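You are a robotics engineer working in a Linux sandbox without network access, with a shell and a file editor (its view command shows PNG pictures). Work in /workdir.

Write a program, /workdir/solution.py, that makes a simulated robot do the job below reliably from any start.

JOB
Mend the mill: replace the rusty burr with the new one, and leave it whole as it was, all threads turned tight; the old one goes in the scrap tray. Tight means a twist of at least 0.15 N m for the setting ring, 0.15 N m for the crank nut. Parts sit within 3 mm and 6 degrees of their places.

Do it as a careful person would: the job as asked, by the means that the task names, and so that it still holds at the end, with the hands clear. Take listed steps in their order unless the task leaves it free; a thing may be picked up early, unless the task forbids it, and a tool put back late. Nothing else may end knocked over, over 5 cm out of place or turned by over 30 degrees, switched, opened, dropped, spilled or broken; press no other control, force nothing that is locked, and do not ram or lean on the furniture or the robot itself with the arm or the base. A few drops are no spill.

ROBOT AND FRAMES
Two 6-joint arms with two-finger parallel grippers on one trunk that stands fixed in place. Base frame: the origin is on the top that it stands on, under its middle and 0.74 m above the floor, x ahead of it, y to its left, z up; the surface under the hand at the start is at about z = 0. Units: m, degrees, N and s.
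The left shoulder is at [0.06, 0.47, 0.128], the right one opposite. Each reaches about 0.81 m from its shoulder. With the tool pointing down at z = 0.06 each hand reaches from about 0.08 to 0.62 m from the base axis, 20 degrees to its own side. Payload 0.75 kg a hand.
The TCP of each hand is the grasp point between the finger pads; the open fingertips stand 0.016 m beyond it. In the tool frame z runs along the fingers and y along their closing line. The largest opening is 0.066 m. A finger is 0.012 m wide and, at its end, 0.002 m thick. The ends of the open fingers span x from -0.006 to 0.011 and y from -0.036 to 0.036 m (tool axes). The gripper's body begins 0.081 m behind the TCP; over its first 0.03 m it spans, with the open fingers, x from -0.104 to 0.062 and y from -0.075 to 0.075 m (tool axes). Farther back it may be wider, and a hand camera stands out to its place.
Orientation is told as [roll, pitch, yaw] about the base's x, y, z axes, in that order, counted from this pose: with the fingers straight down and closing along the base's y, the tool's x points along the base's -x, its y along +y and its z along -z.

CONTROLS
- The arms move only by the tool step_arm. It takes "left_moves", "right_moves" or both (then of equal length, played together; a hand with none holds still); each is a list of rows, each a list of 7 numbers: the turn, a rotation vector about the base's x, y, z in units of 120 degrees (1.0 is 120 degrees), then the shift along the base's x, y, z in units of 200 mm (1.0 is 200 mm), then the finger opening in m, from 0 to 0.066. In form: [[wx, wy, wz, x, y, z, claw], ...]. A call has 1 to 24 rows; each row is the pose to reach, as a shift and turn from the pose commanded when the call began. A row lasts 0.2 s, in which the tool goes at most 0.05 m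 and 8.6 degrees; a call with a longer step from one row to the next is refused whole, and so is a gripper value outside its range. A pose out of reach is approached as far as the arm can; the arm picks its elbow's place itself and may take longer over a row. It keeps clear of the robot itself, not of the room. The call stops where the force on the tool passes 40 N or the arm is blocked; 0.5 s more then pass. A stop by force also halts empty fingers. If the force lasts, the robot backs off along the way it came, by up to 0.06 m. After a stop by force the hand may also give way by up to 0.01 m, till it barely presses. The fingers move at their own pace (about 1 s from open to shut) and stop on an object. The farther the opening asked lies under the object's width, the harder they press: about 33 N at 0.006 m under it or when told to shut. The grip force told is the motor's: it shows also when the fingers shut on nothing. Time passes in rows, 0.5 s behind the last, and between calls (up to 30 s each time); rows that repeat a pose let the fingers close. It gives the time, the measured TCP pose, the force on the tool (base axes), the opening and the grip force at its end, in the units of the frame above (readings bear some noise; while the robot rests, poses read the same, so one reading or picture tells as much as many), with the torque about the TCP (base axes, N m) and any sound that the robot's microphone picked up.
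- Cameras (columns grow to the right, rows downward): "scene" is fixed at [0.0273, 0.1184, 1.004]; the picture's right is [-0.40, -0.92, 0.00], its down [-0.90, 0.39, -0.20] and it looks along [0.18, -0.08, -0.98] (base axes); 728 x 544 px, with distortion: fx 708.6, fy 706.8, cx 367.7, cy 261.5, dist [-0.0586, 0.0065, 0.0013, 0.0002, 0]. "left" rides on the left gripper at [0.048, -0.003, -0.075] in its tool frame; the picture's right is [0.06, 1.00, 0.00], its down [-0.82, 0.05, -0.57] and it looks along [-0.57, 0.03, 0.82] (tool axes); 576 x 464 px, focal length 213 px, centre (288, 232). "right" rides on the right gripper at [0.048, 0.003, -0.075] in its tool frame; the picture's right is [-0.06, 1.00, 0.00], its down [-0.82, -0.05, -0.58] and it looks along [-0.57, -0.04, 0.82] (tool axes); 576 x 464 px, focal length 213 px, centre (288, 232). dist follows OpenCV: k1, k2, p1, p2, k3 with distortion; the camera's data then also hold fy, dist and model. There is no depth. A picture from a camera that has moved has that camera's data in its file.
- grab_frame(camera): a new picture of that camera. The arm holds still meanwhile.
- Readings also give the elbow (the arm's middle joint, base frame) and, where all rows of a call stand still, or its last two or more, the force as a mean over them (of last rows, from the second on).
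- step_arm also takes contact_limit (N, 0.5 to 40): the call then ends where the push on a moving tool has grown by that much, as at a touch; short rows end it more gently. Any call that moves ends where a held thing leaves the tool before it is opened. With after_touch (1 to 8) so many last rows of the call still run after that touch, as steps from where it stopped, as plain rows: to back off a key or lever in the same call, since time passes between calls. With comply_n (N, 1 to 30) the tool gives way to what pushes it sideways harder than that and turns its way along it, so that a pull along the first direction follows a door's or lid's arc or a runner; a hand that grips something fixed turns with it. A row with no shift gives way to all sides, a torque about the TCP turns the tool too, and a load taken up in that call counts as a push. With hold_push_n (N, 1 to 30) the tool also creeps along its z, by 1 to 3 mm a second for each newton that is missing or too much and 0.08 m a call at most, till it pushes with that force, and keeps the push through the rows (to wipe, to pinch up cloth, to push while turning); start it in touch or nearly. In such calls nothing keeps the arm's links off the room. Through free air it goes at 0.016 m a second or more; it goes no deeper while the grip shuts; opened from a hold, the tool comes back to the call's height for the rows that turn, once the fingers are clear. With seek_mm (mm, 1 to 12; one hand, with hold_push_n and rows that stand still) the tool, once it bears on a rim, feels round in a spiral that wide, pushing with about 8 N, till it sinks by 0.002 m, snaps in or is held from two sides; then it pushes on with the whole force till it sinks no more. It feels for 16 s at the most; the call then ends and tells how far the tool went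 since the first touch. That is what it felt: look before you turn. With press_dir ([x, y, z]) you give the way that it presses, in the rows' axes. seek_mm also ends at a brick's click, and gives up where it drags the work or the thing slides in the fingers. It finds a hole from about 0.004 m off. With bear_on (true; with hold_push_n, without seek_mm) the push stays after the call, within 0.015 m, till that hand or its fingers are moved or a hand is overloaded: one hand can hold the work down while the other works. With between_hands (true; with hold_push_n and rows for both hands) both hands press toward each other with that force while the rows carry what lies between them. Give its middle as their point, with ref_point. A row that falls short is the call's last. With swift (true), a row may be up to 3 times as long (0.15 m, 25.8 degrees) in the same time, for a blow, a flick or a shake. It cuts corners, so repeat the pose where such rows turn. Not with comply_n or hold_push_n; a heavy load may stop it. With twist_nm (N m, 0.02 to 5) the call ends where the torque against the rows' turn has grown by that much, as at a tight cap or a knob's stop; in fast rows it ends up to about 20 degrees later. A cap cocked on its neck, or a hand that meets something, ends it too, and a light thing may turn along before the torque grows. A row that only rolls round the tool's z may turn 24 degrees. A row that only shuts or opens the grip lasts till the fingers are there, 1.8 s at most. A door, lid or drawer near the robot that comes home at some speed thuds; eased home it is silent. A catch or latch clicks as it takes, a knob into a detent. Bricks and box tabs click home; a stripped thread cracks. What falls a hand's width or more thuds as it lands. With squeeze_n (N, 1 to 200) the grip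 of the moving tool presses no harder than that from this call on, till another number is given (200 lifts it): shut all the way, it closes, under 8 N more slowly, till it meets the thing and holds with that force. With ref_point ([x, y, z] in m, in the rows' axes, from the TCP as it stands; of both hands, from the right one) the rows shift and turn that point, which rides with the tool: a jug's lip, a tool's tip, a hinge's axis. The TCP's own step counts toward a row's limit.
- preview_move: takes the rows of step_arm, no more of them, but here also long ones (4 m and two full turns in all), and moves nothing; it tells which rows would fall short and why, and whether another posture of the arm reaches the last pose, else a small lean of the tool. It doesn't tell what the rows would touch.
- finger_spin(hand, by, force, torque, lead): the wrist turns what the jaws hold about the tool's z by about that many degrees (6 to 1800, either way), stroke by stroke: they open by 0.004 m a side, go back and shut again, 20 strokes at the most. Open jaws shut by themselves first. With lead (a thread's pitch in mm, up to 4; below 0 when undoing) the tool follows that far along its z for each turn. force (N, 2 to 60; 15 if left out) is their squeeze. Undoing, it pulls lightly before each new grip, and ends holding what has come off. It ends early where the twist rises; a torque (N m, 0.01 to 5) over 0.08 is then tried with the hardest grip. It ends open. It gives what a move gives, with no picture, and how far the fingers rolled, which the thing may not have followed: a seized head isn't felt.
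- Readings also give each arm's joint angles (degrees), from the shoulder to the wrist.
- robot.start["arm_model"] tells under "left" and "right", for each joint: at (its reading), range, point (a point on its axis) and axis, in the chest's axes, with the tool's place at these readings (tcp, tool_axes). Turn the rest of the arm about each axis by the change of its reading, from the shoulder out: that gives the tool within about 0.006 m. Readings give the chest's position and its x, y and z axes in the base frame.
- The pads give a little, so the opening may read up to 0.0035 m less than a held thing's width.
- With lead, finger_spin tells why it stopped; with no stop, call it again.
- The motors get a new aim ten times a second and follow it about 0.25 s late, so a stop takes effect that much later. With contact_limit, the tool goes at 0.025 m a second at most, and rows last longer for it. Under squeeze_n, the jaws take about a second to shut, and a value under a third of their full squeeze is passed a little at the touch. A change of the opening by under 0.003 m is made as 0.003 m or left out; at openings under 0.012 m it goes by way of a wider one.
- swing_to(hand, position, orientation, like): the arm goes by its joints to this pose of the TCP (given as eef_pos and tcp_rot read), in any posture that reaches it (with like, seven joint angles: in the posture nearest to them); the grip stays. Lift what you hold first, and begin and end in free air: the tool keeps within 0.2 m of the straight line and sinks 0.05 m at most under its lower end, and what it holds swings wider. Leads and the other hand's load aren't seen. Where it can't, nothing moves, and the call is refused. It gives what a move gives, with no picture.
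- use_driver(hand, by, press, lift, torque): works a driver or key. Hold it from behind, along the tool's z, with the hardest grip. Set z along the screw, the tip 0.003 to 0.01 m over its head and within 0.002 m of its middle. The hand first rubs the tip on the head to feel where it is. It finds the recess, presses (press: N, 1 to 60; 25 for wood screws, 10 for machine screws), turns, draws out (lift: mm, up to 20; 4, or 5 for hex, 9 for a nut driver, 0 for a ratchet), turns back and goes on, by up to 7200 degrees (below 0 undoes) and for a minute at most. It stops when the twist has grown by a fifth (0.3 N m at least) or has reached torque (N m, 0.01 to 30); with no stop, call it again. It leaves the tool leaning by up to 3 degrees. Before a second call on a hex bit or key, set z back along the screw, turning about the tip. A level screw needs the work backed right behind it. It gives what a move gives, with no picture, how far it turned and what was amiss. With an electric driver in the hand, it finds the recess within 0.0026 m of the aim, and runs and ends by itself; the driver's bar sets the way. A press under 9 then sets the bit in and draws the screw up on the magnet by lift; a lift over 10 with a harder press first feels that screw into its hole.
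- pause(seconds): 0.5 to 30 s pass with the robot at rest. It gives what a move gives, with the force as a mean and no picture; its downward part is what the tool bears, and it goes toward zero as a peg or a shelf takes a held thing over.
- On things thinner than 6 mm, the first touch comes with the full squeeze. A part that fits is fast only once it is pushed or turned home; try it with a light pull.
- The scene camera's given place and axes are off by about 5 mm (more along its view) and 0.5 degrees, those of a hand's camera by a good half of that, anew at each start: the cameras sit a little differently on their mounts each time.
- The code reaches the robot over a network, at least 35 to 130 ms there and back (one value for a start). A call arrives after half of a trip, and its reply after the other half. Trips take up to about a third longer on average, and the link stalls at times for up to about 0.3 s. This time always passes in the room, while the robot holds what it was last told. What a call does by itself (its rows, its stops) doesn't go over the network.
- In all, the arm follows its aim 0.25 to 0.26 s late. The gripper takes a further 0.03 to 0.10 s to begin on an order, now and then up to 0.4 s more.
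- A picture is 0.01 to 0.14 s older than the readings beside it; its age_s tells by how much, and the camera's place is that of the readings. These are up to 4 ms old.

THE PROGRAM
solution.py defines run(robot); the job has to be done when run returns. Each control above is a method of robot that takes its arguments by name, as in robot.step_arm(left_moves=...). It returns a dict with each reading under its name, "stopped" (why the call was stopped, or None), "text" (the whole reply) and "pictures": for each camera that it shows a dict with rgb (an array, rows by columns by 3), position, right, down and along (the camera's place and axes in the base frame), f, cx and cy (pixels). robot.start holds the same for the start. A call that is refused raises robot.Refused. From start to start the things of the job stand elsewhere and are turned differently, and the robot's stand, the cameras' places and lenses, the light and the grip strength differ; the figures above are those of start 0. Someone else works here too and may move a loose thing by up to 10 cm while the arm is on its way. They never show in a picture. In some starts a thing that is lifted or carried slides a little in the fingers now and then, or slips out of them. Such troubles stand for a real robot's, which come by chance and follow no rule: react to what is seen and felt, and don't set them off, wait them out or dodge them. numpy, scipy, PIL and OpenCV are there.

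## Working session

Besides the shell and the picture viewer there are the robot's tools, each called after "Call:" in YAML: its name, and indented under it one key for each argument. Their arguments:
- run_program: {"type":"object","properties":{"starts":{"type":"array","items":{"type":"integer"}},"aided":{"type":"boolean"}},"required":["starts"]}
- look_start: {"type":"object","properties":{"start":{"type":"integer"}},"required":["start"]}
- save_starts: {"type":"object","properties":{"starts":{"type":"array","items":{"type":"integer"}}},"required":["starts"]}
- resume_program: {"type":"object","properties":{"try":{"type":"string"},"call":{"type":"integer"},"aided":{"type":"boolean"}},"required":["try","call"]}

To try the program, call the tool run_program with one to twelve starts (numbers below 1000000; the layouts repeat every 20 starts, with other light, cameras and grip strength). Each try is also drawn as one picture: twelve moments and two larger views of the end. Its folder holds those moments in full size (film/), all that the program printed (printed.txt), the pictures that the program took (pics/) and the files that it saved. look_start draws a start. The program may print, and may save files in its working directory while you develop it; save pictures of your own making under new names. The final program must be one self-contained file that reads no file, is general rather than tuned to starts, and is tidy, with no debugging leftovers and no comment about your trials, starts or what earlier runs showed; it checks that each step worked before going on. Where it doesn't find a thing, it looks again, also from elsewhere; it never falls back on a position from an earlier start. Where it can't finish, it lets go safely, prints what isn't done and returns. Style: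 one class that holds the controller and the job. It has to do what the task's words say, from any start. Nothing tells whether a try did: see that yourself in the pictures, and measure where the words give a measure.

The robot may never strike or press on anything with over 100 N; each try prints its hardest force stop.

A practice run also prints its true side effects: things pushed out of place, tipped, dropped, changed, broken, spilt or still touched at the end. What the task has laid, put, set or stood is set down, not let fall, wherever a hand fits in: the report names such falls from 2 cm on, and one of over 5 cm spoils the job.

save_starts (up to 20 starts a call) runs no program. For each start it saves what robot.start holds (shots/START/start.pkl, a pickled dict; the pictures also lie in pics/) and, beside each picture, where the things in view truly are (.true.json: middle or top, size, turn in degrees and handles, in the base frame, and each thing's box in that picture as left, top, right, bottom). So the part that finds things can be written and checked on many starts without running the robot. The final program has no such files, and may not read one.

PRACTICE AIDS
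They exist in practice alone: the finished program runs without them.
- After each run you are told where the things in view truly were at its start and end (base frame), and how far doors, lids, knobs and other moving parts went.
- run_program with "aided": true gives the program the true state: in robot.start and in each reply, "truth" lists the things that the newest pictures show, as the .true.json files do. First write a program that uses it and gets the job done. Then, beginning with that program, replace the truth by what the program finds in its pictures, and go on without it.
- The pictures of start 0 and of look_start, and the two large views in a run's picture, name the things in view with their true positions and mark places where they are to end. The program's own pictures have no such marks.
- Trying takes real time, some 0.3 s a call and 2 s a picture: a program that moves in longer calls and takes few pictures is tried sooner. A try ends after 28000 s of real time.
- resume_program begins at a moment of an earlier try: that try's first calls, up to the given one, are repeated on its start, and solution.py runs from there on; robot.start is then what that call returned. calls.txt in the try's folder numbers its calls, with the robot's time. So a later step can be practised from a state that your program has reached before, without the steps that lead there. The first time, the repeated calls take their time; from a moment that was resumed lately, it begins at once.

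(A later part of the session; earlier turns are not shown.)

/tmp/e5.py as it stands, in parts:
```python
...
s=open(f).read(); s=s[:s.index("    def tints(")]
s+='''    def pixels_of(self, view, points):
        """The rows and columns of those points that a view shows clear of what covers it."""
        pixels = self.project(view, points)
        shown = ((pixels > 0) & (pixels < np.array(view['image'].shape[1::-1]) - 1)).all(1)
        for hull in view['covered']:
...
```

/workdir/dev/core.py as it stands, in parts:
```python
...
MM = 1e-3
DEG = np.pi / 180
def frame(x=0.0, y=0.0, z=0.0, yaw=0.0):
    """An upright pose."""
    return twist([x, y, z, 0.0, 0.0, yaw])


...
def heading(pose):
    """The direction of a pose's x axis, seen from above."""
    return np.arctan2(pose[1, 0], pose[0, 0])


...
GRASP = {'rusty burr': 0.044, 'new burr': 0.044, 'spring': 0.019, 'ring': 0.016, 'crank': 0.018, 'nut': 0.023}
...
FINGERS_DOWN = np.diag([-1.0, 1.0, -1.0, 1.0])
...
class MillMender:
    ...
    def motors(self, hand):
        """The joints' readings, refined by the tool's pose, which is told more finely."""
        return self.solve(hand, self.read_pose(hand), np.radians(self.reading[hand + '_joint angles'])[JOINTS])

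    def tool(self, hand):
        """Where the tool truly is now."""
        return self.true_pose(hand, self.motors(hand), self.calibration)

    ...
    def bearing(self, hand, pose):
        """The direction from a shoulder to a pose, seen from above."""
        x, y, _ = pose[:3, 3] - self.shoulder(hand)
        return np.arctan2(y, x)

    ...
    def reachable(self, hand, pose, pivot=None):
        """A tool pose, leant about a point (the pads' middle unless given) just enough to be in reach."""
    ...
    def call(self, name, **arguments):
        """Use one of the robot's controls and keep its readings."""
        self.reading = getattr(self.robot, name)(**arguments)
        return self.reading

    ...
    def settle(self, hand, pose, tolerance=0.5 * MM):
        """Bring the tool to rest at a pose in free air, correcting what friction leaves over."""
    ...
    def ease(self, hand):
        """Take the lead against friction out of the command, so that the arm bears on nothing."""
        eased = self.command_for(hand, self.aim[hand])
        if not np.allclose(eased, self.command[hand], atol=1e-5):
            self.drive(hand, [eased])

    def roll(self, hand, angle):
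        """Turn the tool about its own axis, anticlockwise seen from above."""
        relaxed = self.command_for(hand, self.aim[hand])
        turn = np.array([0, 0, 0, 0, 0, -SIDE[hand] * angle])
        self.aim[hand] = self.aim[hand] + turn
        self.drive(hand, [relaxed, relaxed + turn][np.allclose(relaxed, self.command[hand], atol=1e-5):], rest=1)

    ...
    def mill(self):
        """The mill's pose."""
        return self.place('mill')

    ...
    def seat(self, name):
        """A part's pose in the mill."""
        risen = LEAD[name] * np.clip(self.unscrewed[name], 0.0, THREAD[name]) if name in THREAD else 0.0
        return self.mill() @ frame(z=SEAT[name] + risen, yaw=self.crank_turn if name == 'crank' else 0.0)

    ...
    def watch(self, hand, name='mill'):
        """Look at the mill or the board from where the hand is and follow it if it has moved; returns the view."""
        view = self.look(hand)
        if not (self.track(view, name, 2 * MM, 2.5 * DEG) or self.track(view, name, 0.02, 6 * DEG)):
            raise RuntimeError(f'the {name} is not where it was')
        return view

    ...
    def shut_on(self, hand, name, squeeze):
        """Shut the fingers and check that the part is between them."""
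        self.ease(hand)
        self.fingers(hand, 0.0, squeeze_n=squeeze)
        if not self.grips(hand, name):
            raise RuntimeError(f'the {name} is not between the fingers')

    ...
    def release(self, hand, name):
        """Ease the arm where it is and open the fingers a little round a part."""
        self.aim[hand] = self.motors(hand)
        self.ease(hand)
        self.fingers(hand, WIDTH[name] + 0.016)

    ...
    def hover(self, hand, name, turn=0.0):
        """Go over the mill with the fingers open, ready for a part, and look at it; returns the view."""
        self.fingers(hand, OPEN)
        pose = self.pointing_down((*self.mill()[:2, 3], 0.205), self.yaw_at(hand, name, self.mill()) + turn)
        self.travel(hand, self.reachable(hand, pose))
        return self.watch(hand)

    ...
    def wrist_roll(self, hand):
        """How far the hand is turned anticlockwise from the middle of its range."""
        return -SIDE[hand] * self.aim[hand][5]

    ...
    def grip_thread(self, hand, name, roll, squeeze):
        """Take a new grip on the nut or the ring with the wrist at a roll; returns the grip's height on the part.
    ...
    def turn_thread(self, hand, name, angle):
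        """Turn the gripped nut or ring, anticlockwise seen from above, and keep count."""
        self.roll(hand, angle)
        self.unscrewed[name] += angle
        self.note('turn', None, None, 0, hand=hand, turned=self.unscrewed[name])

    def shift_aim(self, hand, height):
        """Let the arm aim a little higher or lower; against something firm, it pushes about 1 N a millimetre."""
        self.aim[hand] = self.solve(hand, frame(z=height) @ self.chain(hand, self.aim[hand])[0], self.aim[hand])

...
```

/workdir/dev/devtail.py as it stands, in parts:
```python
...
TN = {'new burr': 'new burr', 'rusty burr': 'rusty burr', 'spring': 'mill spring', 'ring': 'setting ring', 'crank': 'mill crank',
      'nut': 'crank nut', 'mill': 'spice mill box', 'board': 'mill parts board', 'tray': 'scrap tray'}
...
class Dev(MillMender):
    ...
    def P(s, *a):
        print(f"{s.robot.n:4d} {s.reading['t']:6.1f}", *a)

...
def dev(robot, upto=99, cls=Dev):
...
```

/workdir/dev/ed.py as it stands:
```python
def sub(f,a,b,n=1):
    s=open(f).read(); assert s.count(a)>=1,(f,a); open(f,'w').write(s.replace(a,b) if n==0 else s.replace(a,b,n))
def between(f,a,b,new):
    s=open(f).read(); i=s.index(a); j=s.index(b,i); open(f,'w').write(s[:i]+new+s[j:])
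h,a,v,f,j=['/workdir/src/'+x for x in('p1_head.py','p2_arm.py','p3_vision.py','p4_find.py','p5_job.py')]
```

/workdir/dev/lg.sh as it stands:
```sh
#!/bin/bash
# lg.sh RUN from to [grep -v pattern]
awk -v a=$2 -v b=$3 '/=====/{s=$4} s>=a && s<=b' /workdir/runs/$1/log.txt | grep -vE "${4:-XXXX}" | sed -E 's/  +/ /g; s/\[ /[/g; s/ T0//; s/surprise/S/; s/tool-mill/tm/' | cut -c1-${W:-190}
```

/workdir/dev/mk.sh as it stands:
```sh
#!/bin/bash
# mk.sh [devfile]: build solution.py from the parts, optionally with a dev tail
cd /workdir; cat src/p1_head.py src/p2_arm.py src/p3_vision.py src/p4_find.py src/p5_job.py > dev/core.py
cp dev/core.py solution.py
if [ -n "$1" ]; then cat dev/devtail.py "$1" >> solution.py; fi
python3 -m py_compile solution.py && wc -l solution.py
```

```bash
cd /workdir; W=150 dev/lg.sh 037_start90 1 3 "slide|held|bare|board" | sed -E 's/ err .*//; s/ g [0-9.]+//; s/ q[0-9.]+ at//' | awk '/ turn /{printf "   T %s %s %s r%s;", $5,$6,$7,$9; p=1; next} p{print ""; p=0} {print}' | head -150
```

```text
 32 50.9 ===== 1 take off the nut
 35 55.8 mill r [379.8 -8.4 0.4] y110.2 t0.0
 40 62.2 mill r [379.8 -8.6 -0.2] y110.2 t0.2
 41 63.5 settle 1 [0.1 0.7 1.4] -> [0.3 0.3 1.0] rot 0.2
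 43 65.2 grip tm [-1.1 -0.2 168.6] roll -156 F [6.0, 9.3, 2.4] Tz -0.02 w 0.023 goal 172.0 back -0.03 down 3.37
 48 68.9 mill r [379.9 -8.4 -0.0] y110.4 t0.1
 52 73.0 settle 4 [-1.1 0.9 7.8] -> [0.5 -0.0 0.4] rot 0.1
 54 74.8 grip tm [-1.1 -0.3 176.1] roll -156 F [-2.4, -3.7, -0.9] Tz 0.01 w 0.023 goal 172.0 back 0.67 down -4.16
 59 78.6 mill r [380.2 -8.1 -0.1] y110.4 t0.1
 67 86.8 settle 8 [0.3 0.5 3.9] -> [-0.7 -1.3 -1.8] rot 0.3
 69 88.8 grip tm [-1.3 -1.6 168.8] roll -156 F [4.6, 7.0, 0.5] Tz 0.0 w 0.023 goal 172.0 back -1.35 down 3.06
 74 92.7 mill r [380.4 -8.0 -0.0] y110.4 t0.0
 75 93.9 settle 1 [0.2 -0.5 4.4] -> [-0.2 0.2 -0.4] rot 0.2
 77 96.0 grip tm [-0.9 -0.4 167.7] roll -156 F [2.1, 4.6, 0.3] Tz 0.0 w 0.023 goal 172.0 back -0.21 down 4.28
   T [-1.0 -0.6 167.4] r-141;   T [-1.0 -0.6 167.4] r-126;   T [-1.3 -0.8 167.6] r-111;   T [-1.0 -0.6 167.4] r-96;   T [-0.9 -0.5 167.5] r13;   T [-0.9 -0.5 167.4] r123;   T [-0.9 -0.6 168.0] r160;
 91 113.8 mill r [380.2 -7.7 0.1] y110.5 t0.0
 99 122.0 settle 8 [0.4 0.0 8.3] -> [0.5 0.3 4.5] rot 0.4
 101 124.5 grip tm [-0.8 0.9 177.5] roll -156 F [-1.2, -2.2, -0.7] Tz -0.03 w 0.0235 goal 172.7 back 2.04 down -4.71
 106 128.7 mill r [380.3 -7.7 0.1] y110.4 t0.0
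 110 132.8 settle 4 [-0.4 -0.3 8.1] -> [0.1 0.3 -0.8] rot 0.3
 112 135.5 grip tm [-0.7 0.4 174.1] roll -156 F [-5.1, -9.0, -2.3] Tz 0.0 w 0.0235 goal 172.7 back 1.1 down -1.35
   T [-2.7 -0.8 174.1] r-46;   T [1.0 -2.0 174.9] r64;   T [1.2 -1.1 175.5] r160;
 120 148.3 mill r [381.8 -8.3 0.0] y111.5 t0.0
 123 151.6 settle 3 [-1.6 1.6 -4.4] -> [0.4 0.2 1.3] rot 0.2
 125 154.2 grip tm [-0.6 0.5 175.5] roll -156 F [-3.1, -4.3, -1.8] Tz 0.03 w 0.0235 goal 173.4 back 1.46 down -2.05
 130 157.9 mill r [382.1 -8.3 0.2] y111.6 t0.0
 133 161.0 settle 3 [0.3 0.4 -0.6] -> [0.0 -0.2 0.2] rot 0.1
 135 163.6 grip tm [-1.3 -0.4 174.1] roll -156 F [3.2, 4.7, 3.0] Tz 0.04 w 0.0235 goal 173.4 back 0.16 down -0.72
   T [-1.6 -0.6 174.6] r-46;   T [-1.2 -0.7 174.6] r64;   T [-1.2 -0.5 174.9] r160;
 143 176.1 mill r [382.0 -8.4 -0.0] y111.6 t0.0
 144 177.2 settle 1 [0.1 0.5 0.8] -> [-0.1 0.5 0.9] rot 0.3
 146 180.0 grip tm [-0.9 0.4 178.1] roll -156 F [1.7, 3.6, 1.4] Tz 0.02 w 0.0235 goal 174.1 back 1.49 down -3.95
 151 183.8 mill r [381.9 -8.2 0.0] y111.7 t0.0
 159 191.8 settle 8 [-0.9 1.2 4.5] -> [0.3 0.6 0.2] rot 0.4
 161 194.3 grip tm [-0.8 0.2 171.9] roll -156 F [1.6, 2.0, -0.4] Tz 0.0 w 0.0235 goal 174.1 back 0.7 down 2.25
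   T [-2.2 -0.8 171.9] r-46;   T [-0.6 -1.4 172.6] r64;   T [-0.1 -0.7 173.3] r160;
 169 206.9 mill r [382.0 -8.1 0.0] y111.7 t0.0
 177 214.9 settle 8 [-0.6 -0.3 0.2] -> [0.4 0.9 -0.1] rot 0.2
 179 217.5 grip tm [-0.7 1.7 179.9] roll -156 F [-4.0, -4.8, -1.1] Tz -0.03 w 0.0235 goal 174.8 back 2.98 down -4.93
 184 221.3 mill r [381.9 -8.3 -0.1] y111.7 t0.0
 192 229.3 settle 8 [0.3 1.2 3.7] -> [0.2 0.4 1.5] rot 0.1
 194 232.1 grip tm [-1.0 -0.2 181.1] roll -156 F [-1.8, -1.0, 0.8] Tz 0.02 w 0.0235 goal 174.8 back 1.1 down -6.24
 199 235.8 mill r [382.2 -8.0 0.1] y111.7 t0.0
 207 243.8 settle 8 [-0.3 0.6 1.0] -> [0.7 0.6 0.1] rot 0.2
 209 246.3 grip tm [-0.8 0.2 178.9] roll -156 F [0.5, 0.9, 2.2] Tz 0.04 w 0.0235 goal 174.8 back 1.39 down -4.06
 214 250.2 mill r [381.9 -8.3 0.0] y111.7 t0.0
 222 258.1 settle 8 [0.6 1.4 2.9] -> [-0.5 0.3 1.8] rot 0.3
 224 260.9 grip tm [-0.8 0.7 179.2] roll -156 F [-0.1, 1.6, 0.1] Tz 0.04 w 0.0235 goal 174.8 back 1.85 down -4.33
   T [-2.5 -1.1 180.1] r-46;   T [1.9 -2.6 180.0] r64;   T [2.3 -1.6 180.7] r160;
 232 273.8 mill r [385.1 -9.3 -0.1] y114.1 t0.0
 238 279.9 settle 6 [-3.4 0.5 -4.0] -> [-0.1 0.4 -1.4] rot 0.2
 240 282.6 grip tm [-0.9 -0.2 174.5] roll -156 F [1.9, 2.6, 1.4] Tz -0.01 w 0.0235 goal 175.5 back 0.45 down 0.95
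   T [-1.9 -0.8 174.6] r-46;   T [-1.0 -0.9 175.3] r64;   T [-1.2 -0.7 176.0] r160;
 248 295.0 mill r [385.3 -9.1 0.1] y114.1 t0.0
 252 299.1 settle 4 [0.1 0.7 -1.3] -> [0.1 0.3 -0.6] rot 0.2
 254 301.7 grip tm [-1.0 0.8 181.7] roll -156 F [3.1, 5.0, 10.0] Tz 0.01 w 0.0235 goal 176.2 back 2.13 down -5.34
 259 305.4 mill r [385.1 -9.1 -0.0] y114.1 t0.0
 260 306.7 settle 1 [0.8 1.2 -4.9] -> [-0.2 0.1 0.6] rot 0.1
 262 309.2 grip tm [-1.0 0.1 178.1] roll -156 F [1.9, 2.3, 0.3] Tz 0.02 w 0.0237 goal 176.2 back 0.95 down -1.92
   T [-2.7 -0.8 178.2] r-46;   T [-0.9 -1.6 178.3] r64;   T [-0.7 -0.0 180.1] r160;
 269 318.0 lifted mill r [384.9 -9.0 -0.8] y114.2 t0.6
 270 319.1 settle 0 [0.2 -0.3 -2.7] -> [0.2 -0.3 -2.7] rot 0.2
 271 319.1 mill r [385.2 -9.1 -0.3] y114.3 t0.1
 284 336.5 down nut at [413.7 -383.7 9.4] y13.6 t0.1
 288 339.4 there nut score 0.6
 289 340.4 CHECKPOINT after 1
 289 340.4 ===== 2 take off the crank
 293 347.8 mill r [385.6 -8.8 0.1] y114.1 t0.1
 293 347.8 crank r [385.2 -8.9 136.7] y114.6 t5.9
 301 356.7 settle 6 [3.0 -0.8 0.4] -> [-0.4 -0.1 -0.2] rot 0.2
 303 358.1 mill r [385.2 -9.4 0.3] y113.4 t0.1
 311 366.2 settle 8 [1.3 0.2 -2.2] -> [-0.3 -0.2 0.5] rot 0.1
 318 372.3 settle 0 [0.8 0.3 0.3] -> [0.8 0.3 0.3] rot 0.2
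 319 372.3 mill r [385.5 -9.4 0.4] y113.8 t0.1
 329 385.2 down crank at [297.5 -356.5 10.4] y25.4 t0.5
 333 387.9 there crank score 0.64
 334 389.0 CHECKPOINT after 2
 334 389.0 ===== 3 take off the ring
 338 396.0 mill r [385.4 -8.9 -0.2] y114.3 t0.1
 343 402.9 mill r [385.0 -9.1 -0.0] y113.9 t0.1
 349 409.1 settle 6 [1.3 -1.2 -4.0] -> [0.2 0.3 1.4] rot 0.2
 351 411.0 grip tm [-0.7 -0.1 140.0] roll -156 F [-2.6, -2.5, -2.6] Tz 0.01 w 0.0288 goal 143.0 back -0.03 down 2.97
   T [-0.7 0.0 139.7] r-141;   T [-0.9 0.1 139.7] r-126;   T [-1.0 0.1 139.7] r-111;   T [-1.1 0.1 139.8] r-96;   T [-0.9 -0.7 139.5] r13;   T [-0.7 -0.5 140.4] r123;   T [-0.7 -0.3 140.7] r160;
 365 428.9 mill r [384.9 -9.3 -0.3] y114.4 t0.1
 373 436.9 settle 8 [0.1 0.3 9.3] -> [0.4 0.5 -2.0] rot 0.1
 375 439.6 grip tm [-0.6 0.7 140.2] roll -156 F [4.7, 6.3, 0.7] Tz 0.0 w 0.0299 goal 144.3 back 0.74 down 4.17
 380 443.5 mill r [384.9 -9.5 0.1] y114.3 t0.0
 388 451.6 settle 8 [-0.0 1.0 2.9] -> [-0.1 -0.7 -1.2] rot 0.2
 390 454.2 grip tm [-1.0 -0.5 144.0] roll -156 F [-4.6, -7.0, -1.6] Tz 0.02 w 0.0299 goal 144.3 back -0.33 down 0.33
   T [-0.5 -0.3 144.9] r-46;   T [-1.3 0.2 144.6] r64;   T [-1.4 -0.2 145.0] r160;
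 398 466.5 mill r [384.5 -9.2 -0.2] y114.7 t0.0
 401 469.7 settle 3 [0.6 0.0 3.5] -> [0.4 0.0 -0.3] rot 0.2
 403 472.5 grip tm [-0.5 1.4 148.4] roll -156 F [5.0, 8.5, 7.7] Tz 0.0 w 0.0292 goal 145.6 back 1.79 down -2.74
 408 476.2 mill r [384.5 -9.1 -0.0] y114.6 t0.0
 415 483.5 settle 7 [-0.7 0.8 -2.1] -> [0.2 -0.3 -0.6] rot 0.1
 417 486.2 grip tm [-0.5 -0.4 142.1] roll -156 F [3.8, 5.4, 1.4] Tz 0.02 w 0.0292 goal 145.6 back -0.27 down 3.51
 422 490.2 mill r [384.6 -9.2 0.1] y114.5 t0.0
 424 492.4 settle 2 [-0.0 -0.1 -1.0] -> [0.2 -0.0 1.3] rot 0.2
 426 495.1 grip tm [-0.5 0.2 143.4] roll -156 F [0.7, 2.3, 0.4] Tz -0.04 w 0.0292 goal 145.6 back 0.36 down 2.25
   T [-1.1 -0.1 144.1] r-46;   T [-0.7 -0.2 144.2] r64;   T [-0.7 -0.1 144.3] r160;
 434 507.5 mill r [384.4 -9.2 -0.1] y114.7 t0.0
 435 508.8 settle 1 [0.8 1.4 -1.9] -> [0.0 0.1 0.7] rot 0.4
 437 511.4 grip tm [-0.7 -0.2 150.4] roll -157 F [0.8, 1.9, 0.5] Tz 0.01 w 0.0299 goal 147.0 back 0.25 down -3.41
 442 515.1 mill r [384.5 -9.1 0.2] y114.7 t0.0
 450 523.1 settle 8 [-0.1 0.8 -0.7] -> [0.2 -0.0 -4.0] rot 0.2
 452 525.7 grip tm [-0.5 0.6 144.9] roll -156 F [-3.3, -3.4, 0.5] Tz -0.04 w 0.0299 goal 147.0 back 0.84 down 2.08
   T [-4.0 1.0 145.3] r-46;   T [13.0 -8.7 146.7] r64;
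 458 532.5 lifted mill r [385.3 -9.4 -0.9] y114.9 t2.4
 467 545.8 down ring at [448.6 -228.1 14.5] y32.1 t0.3
 471 548.8 there ring score 0.65
 472 549.7 CHECKPOINT after 3
```

```bash
cd /workdir; python3 - <<'E'
exec(open('/workdir/dev/ed.py').read())
sub(j,'''between them."""
        self.ease(hand)
''','''between them."""
''')
E
cat > dev/t2.py <<'E'


class X(Dev):
    def rt(s, hand):
        b = frame(*s.mill()[:2, 3], 0, s.bearing(hand, s.mill()))
        t = np.linalg.inv(b) @ s.tool(hand)
        return (t[:3, 3] - t[:3, 2] * (t[2, 3] - s.zk) / t[2, 2]) * [1e3, 1e3, 0] + [0, 0, (t[2, 3] - s.zk) * 1e3]

    def unscrew(s, hand, name):
        s.hover(hand, name)
        s.grip_thread(hand, name, -160 * DEG, 200)
        s.shift_aim(hand, -0.008)
        for _ in range(4):
            s.turn_thread(hand, name, 15 * DEG)
        for dx, sq, follow in ((-2, 10, 1), (-2, 3, 0), (2, 10, 1), (2, 3, 0), (-2, 4, 1), (2, 4, 1), (2, 10, 0), (-2, 10, 0)):
            for way in (1, -1):
                foot = s.seat(name)[2, 3]; s.zk = foot + 0.0155
                s.release(hand, name)
                s.roll(hand, -way * 160 * DEG - s.wrist_roll(hand))
                s.watch(hand); m0 = s.mill(); y0 = [x['yaw'] for x in s.robot.truth if x['name'] == TN[name]][0]
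                yaw = s.bearing(hand, s.mill()) - way * 160 * DEG
                s.settle(hand, s.reachable(hand, frame(*s.mill()[:2, 3], foot + GRASP[name], yaw) @ frame(dx * MM) @ FINGERS_DOWN))
                out = [s.rt(hand)]
                s.call('pause', seconds=1.0); out.append(s.rt(hand))
                s.shut_on(hand, name, sq); out.append(s.rt(hand))
                s.aim[hand] = s.motors(hand); z = s.tool(hand)[2, 3]; w = [s.reading[hand + '_width']]
                for k in range(8):
                    if follow:
                        s.aim[hand][:5] = s.motors(hand)[:5]
                        s.shift_aim(hand, z - s.tool(hand)[2, 3])
                    s.roll(hand, way * 39 * DEG); s.unscrewed[name] += way * 39 * DEG
                    out.append(s.rt(hand)); w.append(s.reading[hand + '_width'])
                s.release(hand, name); out.append(s.rt(hand))
                s.watch(hand); y1 = [x['yaw'] for x in s.robot.truth if x['name'] == TN[name]][0]
                s.P(f'RES dx {dx} sq {sq} follow {follow} way {way} walk {(s.mill() - m0)[:2, 3] * 1e3} {(heading(s.mill()) - heading(m0)) / DEG:.1f} nut {(way * (y1 - y0)) % 360:.0f} w {min(w)}\nRES     ', ' '.join(str(o) for o in out))
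        raise ValueError('end')


def run(robot):
    dev(robot, 2, X)
E
dev/mk.sh dev/t2.py
```

```text
1624 solution.py
```

Call:
resume_program:
  try: "035_start90"
  call: 32
  aided: true

```text
start 90: the program ran to its end; ended at 548 s after 427 calls; force stops 0; side effects: none; picture: runs/038_start90/film.png
truly, at the start (base frame, m): spice mill box middle [0.373, -0.006, 0.08], turned 110.0 degrees; new burr middle [0.322, -0.179, 0.029], turned -177.0 degrees; mill crank middle [0.359, 0.033, 0.157], turned 110.0 degrees; setting ring middle [0.373, -0.006, 0.132], turned 110.0 degrees; crank nut middle [0.373, -0.006, 0.161], turned 110.0 degrees; rusty burr middle [0.373, -0.006, 0.091], turned 110.0 degrees; scrap tray top [0.346, 0.183, 0.004], turned 126.0 degrees; scrap tray middle [0.346, 0.183, 0.012], turned 126.0 degrees; mill parts board middle [0.366, -0.291, 0.009], turned 77.0 degrees
truly, at the end (base frame, m): spice mill box middle [0.395, -0.011, 0.08], turned 127.0 degrees; new burr middle [0.322, -0.179, 0.029], turned -177.0 degrees; mill crank middle [0.368, 0.023, 0.154], turned 128.0 degrees; setting ring middle [0.395, -0.011, 0.132], turned 127.0 degrees; crank nut middle [0.395, -0.011, 0.163], turned -70.0 degrees; rusty burr middle [0.395, -0.011, 0.091], turned 127.0 degrees; scrap tray top [0.346, 0.183, 0.004], turned 126.0 degrees; mill parts board middle [0.366, -0.291, 0.009], turned 77.0 degrees; water bottle middle [0.35, -0.76, 0.167], turned -90.0 degrees; scrap tray middle [0.346, 0.183, 0.012], turned 126.0 degrees
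recover at call 110
recover at call 199
recover at call 288
recover at call 394
recover at call 449
FAILED
```

```bash
cd /workdir; grep -E "RES|Trouble" runs/038_start90/log.txt | sed -E 's/  +/ /g; s/\[ /[/g' | cut -c1-260
```

```text
 69 95.6 RES dx -2 sq 10 follow 1 way 1 walk [0.3 0.1] 0.3 nut 316 w 0.0235
RES [1.7 0.8 7.5] [1.7 0.7 7.6] [1.6 1.1 8.0] [1.0 2.2 8.1] [-0.1 1.8 8.4] [-1.4 1.5 8.2] [-2.0 0.3 8.7] [-1.8 -0.9 8.5] [-1.0 -1.9 8.1] [0.1 -1.3 9.0] [1.3 -0.8 8.5] [0.7 -0.9 8.4]
 94 123.3 RES dx -2 sq 10 follow 1 way -1 walk [-0.0 0.1] 0.0 nut 310 w 0.0237
RES [0.4 -0.3 4.8] [0.3 -0.4 5.1] [1.3 -0.2 8.9] [0.6 -1.2 8.8] [-0.6 -1.4 8.5] [-1.6 -1.0 8.8] [-1.7 0.3 9.0] [-1.4 1.1 9.3] [-0.8 1.9 8.9] [0.2 2.0 9.0] [0.8 1.1 8.8] [1.3 1.1 8.9]
Trouble: the right arm stopped: stopped in row 3 (right hand): the held thing left the tool; the commanded pose is now the measured one
 156 197.3 RES dx -2 sq 10 follow 1 way 1 walk [1.1 -0.2] 1.0 nut 315 w 0.0235
RES [2.0 1.0 5.8] [2.1 0.9 6.3] [2.2 1.0 9.1] [1.5 2.9 9.5] [-0.2 3.1 9.5] [-2.3 1.2 9.2] [-3.1 -0.5 9.5] [-2.7 -2.5 9.5] [-2.4 -3.1 10.4] [0.8 -3.7 10.0] [2.0 -2.3 10.3] [2.7 -2.2 10.3]
 181 224.3 RES dx -2 sq 10 follow 1 way -1 walk [-0.1 0.2] 0.1 nut 301 w 0.0235
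RES [0.8 -0.2 5.9] [0.9 -0.3 5.8] [1.7 -0.4 7.0] [1.1 -2.4 7.0] [-0.4 -3.8 7.1] [-1.9 -3.0 6.5] [-3.3 0.2 6.8] [-3.0 2.1 7.0] [-1.7 3.6 6.9] [-0.8 4.4 7.3] [1.4 2.4 7.0] [1.3 2.5 7.1]
Trouble: the right arm stopped: stopped in row 3 (right hand): the held thing left the tool; the commanded pose is now the measured one
 250 306.9 RES dx -2 sq 10 follow 1 way 1 walk [1.5 -0.2] 1.7 nut 310 w 0.0232
RES [1.9 0.9 6.1] [2.0 1.1 7.0] [1.8 1.5 5.0] [1.1 2.9 4.8] [-0.3 3.1 4.9] [-1.6 0.9 4.7] [-2.4 -0.8 4.7] [-2.2 -2.7 4.8] [-1.4 -3.7 5.2] [-0.2 -3.7 6.2] [3.3 -2.7 6.2] [3.8 -2.9 2.2]
 271 330.1 RES dx -2 sq 10 follow 1 way -1 walk [0.3 0.3] -0.1 nut 314 w 0.0235
RES [2.1 -1.0 8.9] [2.4 -1.1 9.4] [2.4 -0.7 9.4] [1.5 -2.4 9.7] [0.2 -3.5 9.9] [-0.6 -2.7 9.7] [-1.5 -0.3 9.6] [-2.3 1.7 9.4] [-1.3 2.9 9.2] [-0.0 2.8 9.7] [0.8 2.0 10.2] [0.9 1.6 10.2]
Trouble: the right arm stopped: stopped in row 3 (right hand): the held thing left the tool; the commanded pose is now the measured one
 357 427.0 RES dx -2 sq 10 follow 1 way 1 walk [-0.0 0.1] 0.2 nut 306 w 0.0235
RES [1.6 0.9 6.4] [1.5 0.8 7.7] [2.0 1.3 8.4] [1.4 3.9 8.9] [-0.3 3.8 8.8] [-1.4 2.6 8.7] [-3.4 0.7 8.8] [-3.3 -1.2 8.8] [-1.6 -2.7 8.2] [0.8 -2.7 8.7] [2.3 -0.9 9.1] [2.0 -1.0 9.0]
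 382 454.4 RES dx -2 sq 10 follow 1 way -1 walk [0.1 -0.3] -0.1 nut 303 w 0.0235
RES [1.5 -0.8 8.1] [1.6 -0.8 8.6] [1.9 -0.6 8.9] [1.0 -3.0 8.7] [-0.8 -3.6 8.7] [-2.7 -2.6 8.6] [-3.9 0.1 8.9] [-3.5 2.0 8.1] [-1.8 3.7 7.9] [-0.2 3.9 8.9] [1.6 2.7 9.4] [1.6 2.0 11.5]
Trouble: the right arm stopped: stopped in row 3 (right hand): the held thing left the tool; the commanded pose is now the measured one
 437 522.3 RES dx -2 sq 10 follow 1 way 1 walk [0.3 -0.3] 0.1 nut 318 w 0.0235
RES [1.4 1.0 7.3] [1.3 1.0 7.5] [0.1 1.4 10.1] [-0.0 2.0 10.7] [-0.8 2.1 10.7] [-1.6 1.2 10.7] [-2.3 0.3 10.4] [-2.0 -1.0 10.6] [-1.2 -1.8 10.7] [-0.4 -1.6 10.8] [0.9 -0.8 11.0] [1.1 -0.8 11.2]
Trouble: the right arm stopped: stopped in row 4 (right hand): the held thing left the tool; the commanded pose is now the measured one
```

```bash
cd /workdir; wc -l src/*.py; cat src/p1_head.py
```

```text
  157 src/p1_head.py
  253 src/p2_arm.py
  152 src/p3_vision.py
  227 src/p4_find.py
  682 src/p5_job.py
 1471 total
"""Mend the spice mill: swap its rusty burr for the new one and build it up again.

The right hand takes the mill apart, parks the parts on the board and puts them back; the left hand
lifts the rusty burr into the scrap tray. Things are found by fitting the outlines of simple solids
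to the edges in the pictures. Every view of the mill also refines a calibration of the arm that
looks, since the motors' readings alone are off by more than the parts' play.

Poses are 4 x 4 matrices in the base frame; lengths are in metres and angles in radians, except in
the tables of shapes, which are in millimetres. A thing's frame lies in the middle of its foot.
"""
import cv2
import numpy as np
from scipy.spatial.transform import Rotation

MM = 1e-3
DEG = np.pi / 180


def frame(x=0.0, y=0.0, z=0.0, yaw=0.0):
    """An upright pose."""
    return twist([x, y, z, 0.0, 0.0, yaw])


def twist(six):
    """The pose that has a shift and a rotation vector."""
    pose = np.eye(4)
    pose[:3, :3] = cv2.Rodrigues(np.array(six[3:], float))[0]
    pose[:3, 3] = six[:3]
    return pose


def gap(start, end):
    """The shift and rotation vector from one pose to another, in the first one's axes."""
    between = np.linalg.solve(start, end)
    return np.r_[between[:3, 3], Rotation.from_matrix(between[:3, :3]).as_rotvec()]


def apply(pose, points):
    """Points of a frame, told in the frame that its pose is given in."""
    return points @ pose[:3, :3].T + pose[:3, 3]


def wrap(angle):
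    """The same direction within half a turn of zero."""
    return (angle + np.pi) % (2 * np.pi) - np.pi


def heading(pose):
    """The direction of a pose's x axis, seen from above."""
    return np.arctan2(pose[1, 0], pose[0, 0])


def lathe(*profile, x=0.0, y=0.0):
    """The corners of a round solid from its (radius, height) pairs."""
    turn = np.exp(2j * np.pi * np.arange(40) / 40)
    return np.concatenate([np.c_[x + r * turn.real, y + r * turn.imag, np.full(40, z)] for r, z in profile]) * MM


def slab(half_x, half_y, low, high, corner=0.0, x=0.0):
    """The corners of a block, rounded at its upright edges if asked."""
    rim = lathe((corner, low), (corner, high))[::1 if corner else 40]
    return np.concatenate([rim + np.array([x + i * (half_x - corner), j * (half_y - corner), 0]) * MM
                           for i in (-1, 1) for j in (-1, 1)])


def level_grid(half_x, half_y, z):
    """Points two millimetres apart on a level rectangle."""
    return np.stack(np.meshgrid(np.arange(-half_x, half_x + 1, 2), np.arange(-half_y, half_y + 1, 2), z), -1).reshape(-1, 3) * MM


# A shape is a list of convex pieces from the bottom up: (colour, how it looks against what lies
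# around it, corners). Pieces of one colour show no edge against each other.
DARK, LIGHT, ANY, HIDING = 1, -1, 0, None
BURR = [('flutes', ANY, lathe((17.3, 0), (17.3, 1.5), (10, 20))),
        ('flutes', ANY, lathe((9.5, 20), (9.5, 42))),
        ('top', ANY, lathe((9.5, 42))),
        ('bore', DARK, lathe((5.5, 42)))]
SHAPES = {
    'mill': [('wood', DARK, slab(60, 60, 0.8, 9)),
             ('wood', DARK, slab(50, 50, 9, 61.5)),
             ('wood', DARK, slab(57, 57, 61.5, 66.5)),
             ('wood', HIDING, lathe((25, 68), (36, 82), (46.7, 96))),
             ('wood', DARK, lathe((46.7, 96))),
             ('bowl', DARK, lathe((43.7, 96))),
             ('shaft', HIDING, lathe((5, 90), (5, 137), (4, 149)))],
    'tip': [('steel', ANY, lathe((2.5, 150), (2.5, 158.8), (1.5, 160)))],
    'rusty burr': BURR,
    'new burr': BURR,
    'spring': [('coil', ANY, lathe((7.2, 1.2), (7.2, 15))),
               ('bore', ANY, lathe((5.3, 14.3)))],
    'ring': [('side', ANY, lathe((15, 0), (15, 10))),
             ('top', ANY, lathe((14.8, 10))),
             ('bore', ANY, lathe((5.2, 10)))],
    'crank': [('iron', DARK, lathe((9.5, 0), (9.5, 12))),
              ('iron', DARK, slab(44, 5.5, 7, 12, x=44)),
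              ('bore', ANY, lathe((4.6, 12))),
              ('knob', ANY, lathe((5, 13), (9.5, 22), (12, 31), (7, 40), x=82))],
    'nut': [('brass', ANY, lathe((8, 0), (8, 11))),
            ('brass', ANY, lathe((12.3, 11), (12.3, 20))),
            ('dome', ANY, lathe((12.1, 20), (8, 22.6)))],
    'board': [('white', LIGHT, slab(110, 90, 8, 8, corner=12))],
    'pegs': [('peg', ANY, lathe((4, 8), (4, 17), y=y)) for y in (-43, 43)],
    'tray': [('teal', ANY, slab(55, 45, 24, 24, corner=12))],
}
FINGER = np.array([(11, 0, 16), (11, 3, 16), (-6, 0, 16), (-6, 3, 16),
                   (22, 0, -70), (22, 60, -70), (-22, 0, -70), (-22, 60, -70)]) * MM

# For each part: its foot's height in the mill, the grasp point's height over its foot, its width
# there, and the squeeze in N that it is carried with.
SEAT = {'rusty burr': 0.070, 'new burr': 0.070, 'spring': 0.112, 'ring': 0.127, 'crank': 0.137, 'nut': 0.149}
GRASP = {'rusty burr': 0.044, 'new burr': 0.044, 'spring': 0.019, 'ring': 0.016, 'crank': 0.018, 'nut': 0.023}
WIDTH = {'rusty burr': 0.0187, 'new burr': 0.0187, 'spring': 0.0153, 'ring': 0.029, 'crank': 0.0188, 'nut': 0.0228}
SQUEEZE = {'rusty burr': 25, 'new burr': 25, 'spring': 12, 'ring': 25, 'crank': 25, 'nut': 25}
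# Ways in which a part may slide in the fingers: forward and up in millimetres, and its tilt in degrees.
SLIDES = [(3, 0, 0), (-3, 0, 0), (6, 0, 0), (-6, 0, 0), (0, -3, 0), (0, -6, 0), (0, 0, 6), (0, 0, -6), (0, 0, 12), (0, 0, -12)]
# How far the threaded parts rise per radian, and how far they turn from their seat till they are free.
LEAD = {'ring': 1.5 * MM / (2 * np.pi), 'nut': 0.8 * MM / (2 * np.pi)}
THREAD = {'ring': 3 * 2 * np.pi, 'nut': 6 * 2 * np.pi}
# They run down their threads under this squeeze; a harder one would rock the mill when the hand has to lean.
LIGHT_SQUEEZE = 10
# The nut drags the crank round as it tightens, so the crank is first set this far ahead of its place.
CRANK_LEAD = 4 * DEG
# Upright posts (x, y, radius, top) that stand for a thing when the hand needs room.
POSTS = {'rusty burr': [(0, 0, 17.5, 10), (0, 0, 10, 42)], 'new burr': [(0, 0, 17.5, 10), (0, 0, 10, 42)],
         'spring': [(0, 0, 8, 16)], 'ring': [(0, 0, 15, 10)], 'nut': [(0, 0, 12, 23)],
         'crank': [(0, 0, 10, 12), (21, 0, 7, 12), (42, 0, 7, 12), (62, 0, 7, 12), (82, 0, 12, 40)],
         'mill': [(0, 0, 84, 67), (0, 0, 47, 96), (0, 0, 5, 160)],
         'board': [(0, 43, 4, 17), (0, -43, 4, 17)]}
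HALF_SIZE = {'board': np.array([0.11, 0.09]), 'tray': np.array([0.055, 0.045])}
SHAFT_TOP = 0.160
KNOB = np.array([0.082, 0.0, 0.030])
BOARD_TOP = 0.008
TRAY_FLOOR = 0.004

SIDE = {'left': -1, 'right': 1}
JOINTS = [0, 1, 3, 4, 5, 6]
FINGERS_DOWN = np.diag([-1.0, 1.0, -1.0, 1.0])
FINGERTIP = 0.016
PADS = np.array([0.0, 0.0, 0.009])
WRIST = 0.200
REACH = 0.595
OPEN = 0.066
ROLL_LIMIT = 160 * DEG
TRAVEL = 0.235
# Joint by joint: how far the command must lead per N m of the arm's weight, and against friction.
SAG = np.array([0, -0.14, -0.15, 0, -0.5, 0]) * DEG
FRICTION = np.array([0.1, 0.6, 0.2, 0.12, 0.12, 0.0]) * DEG
# The calibration holds, for each arm, 6 joint offsets, 3 compliances and the camera's mount; then
# come x, y and yaw of the mill and of the board. These are the spreads of an arm's values before any look.
ARM_SPREAD = np.r_[[1.5 * DEG] * 6, 0.05 * DEG, 0.1 * DEG, 0.3 * DEG, [3 * MM] * 3, [0.35 * DEG] * 3]
ARM_VALUES = {'left': slice(0, 15), 'right': slice(15, 30)}
PLACE_VALUES = {'mill': slice(30, 33), 'board': slice(33, 36)}
# Where a hand looks from to calibrate: at what, how high and how far back, and its roll, lean and sway in degrees.
LOOKOUTS = [('mill', 0.25, 0.02, 0, 0, 0), ('mill', 0.23, 0.0, 110, 0, 0), ('mill', 0.22, 0.05, 0, 25, 0),
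            ('mill', 0.23, 0.0, -110, 0, 0), ('mill', 0.23, 0.02, -30, 10, 20), ('mill', 0.23, 0.02, 30, 10, -20),
            ('mill', 0.22, 0.0, 0, 0, 0), ('mill', 0.22, 0.16, 0, 0, 0),
            ('board', 0.2, 0.02, 0, 0, 0), ('board', 0.13, -0.05, 140, 0, 0), ('board', 0.12, 0.06, 0, 0, 0)]
```

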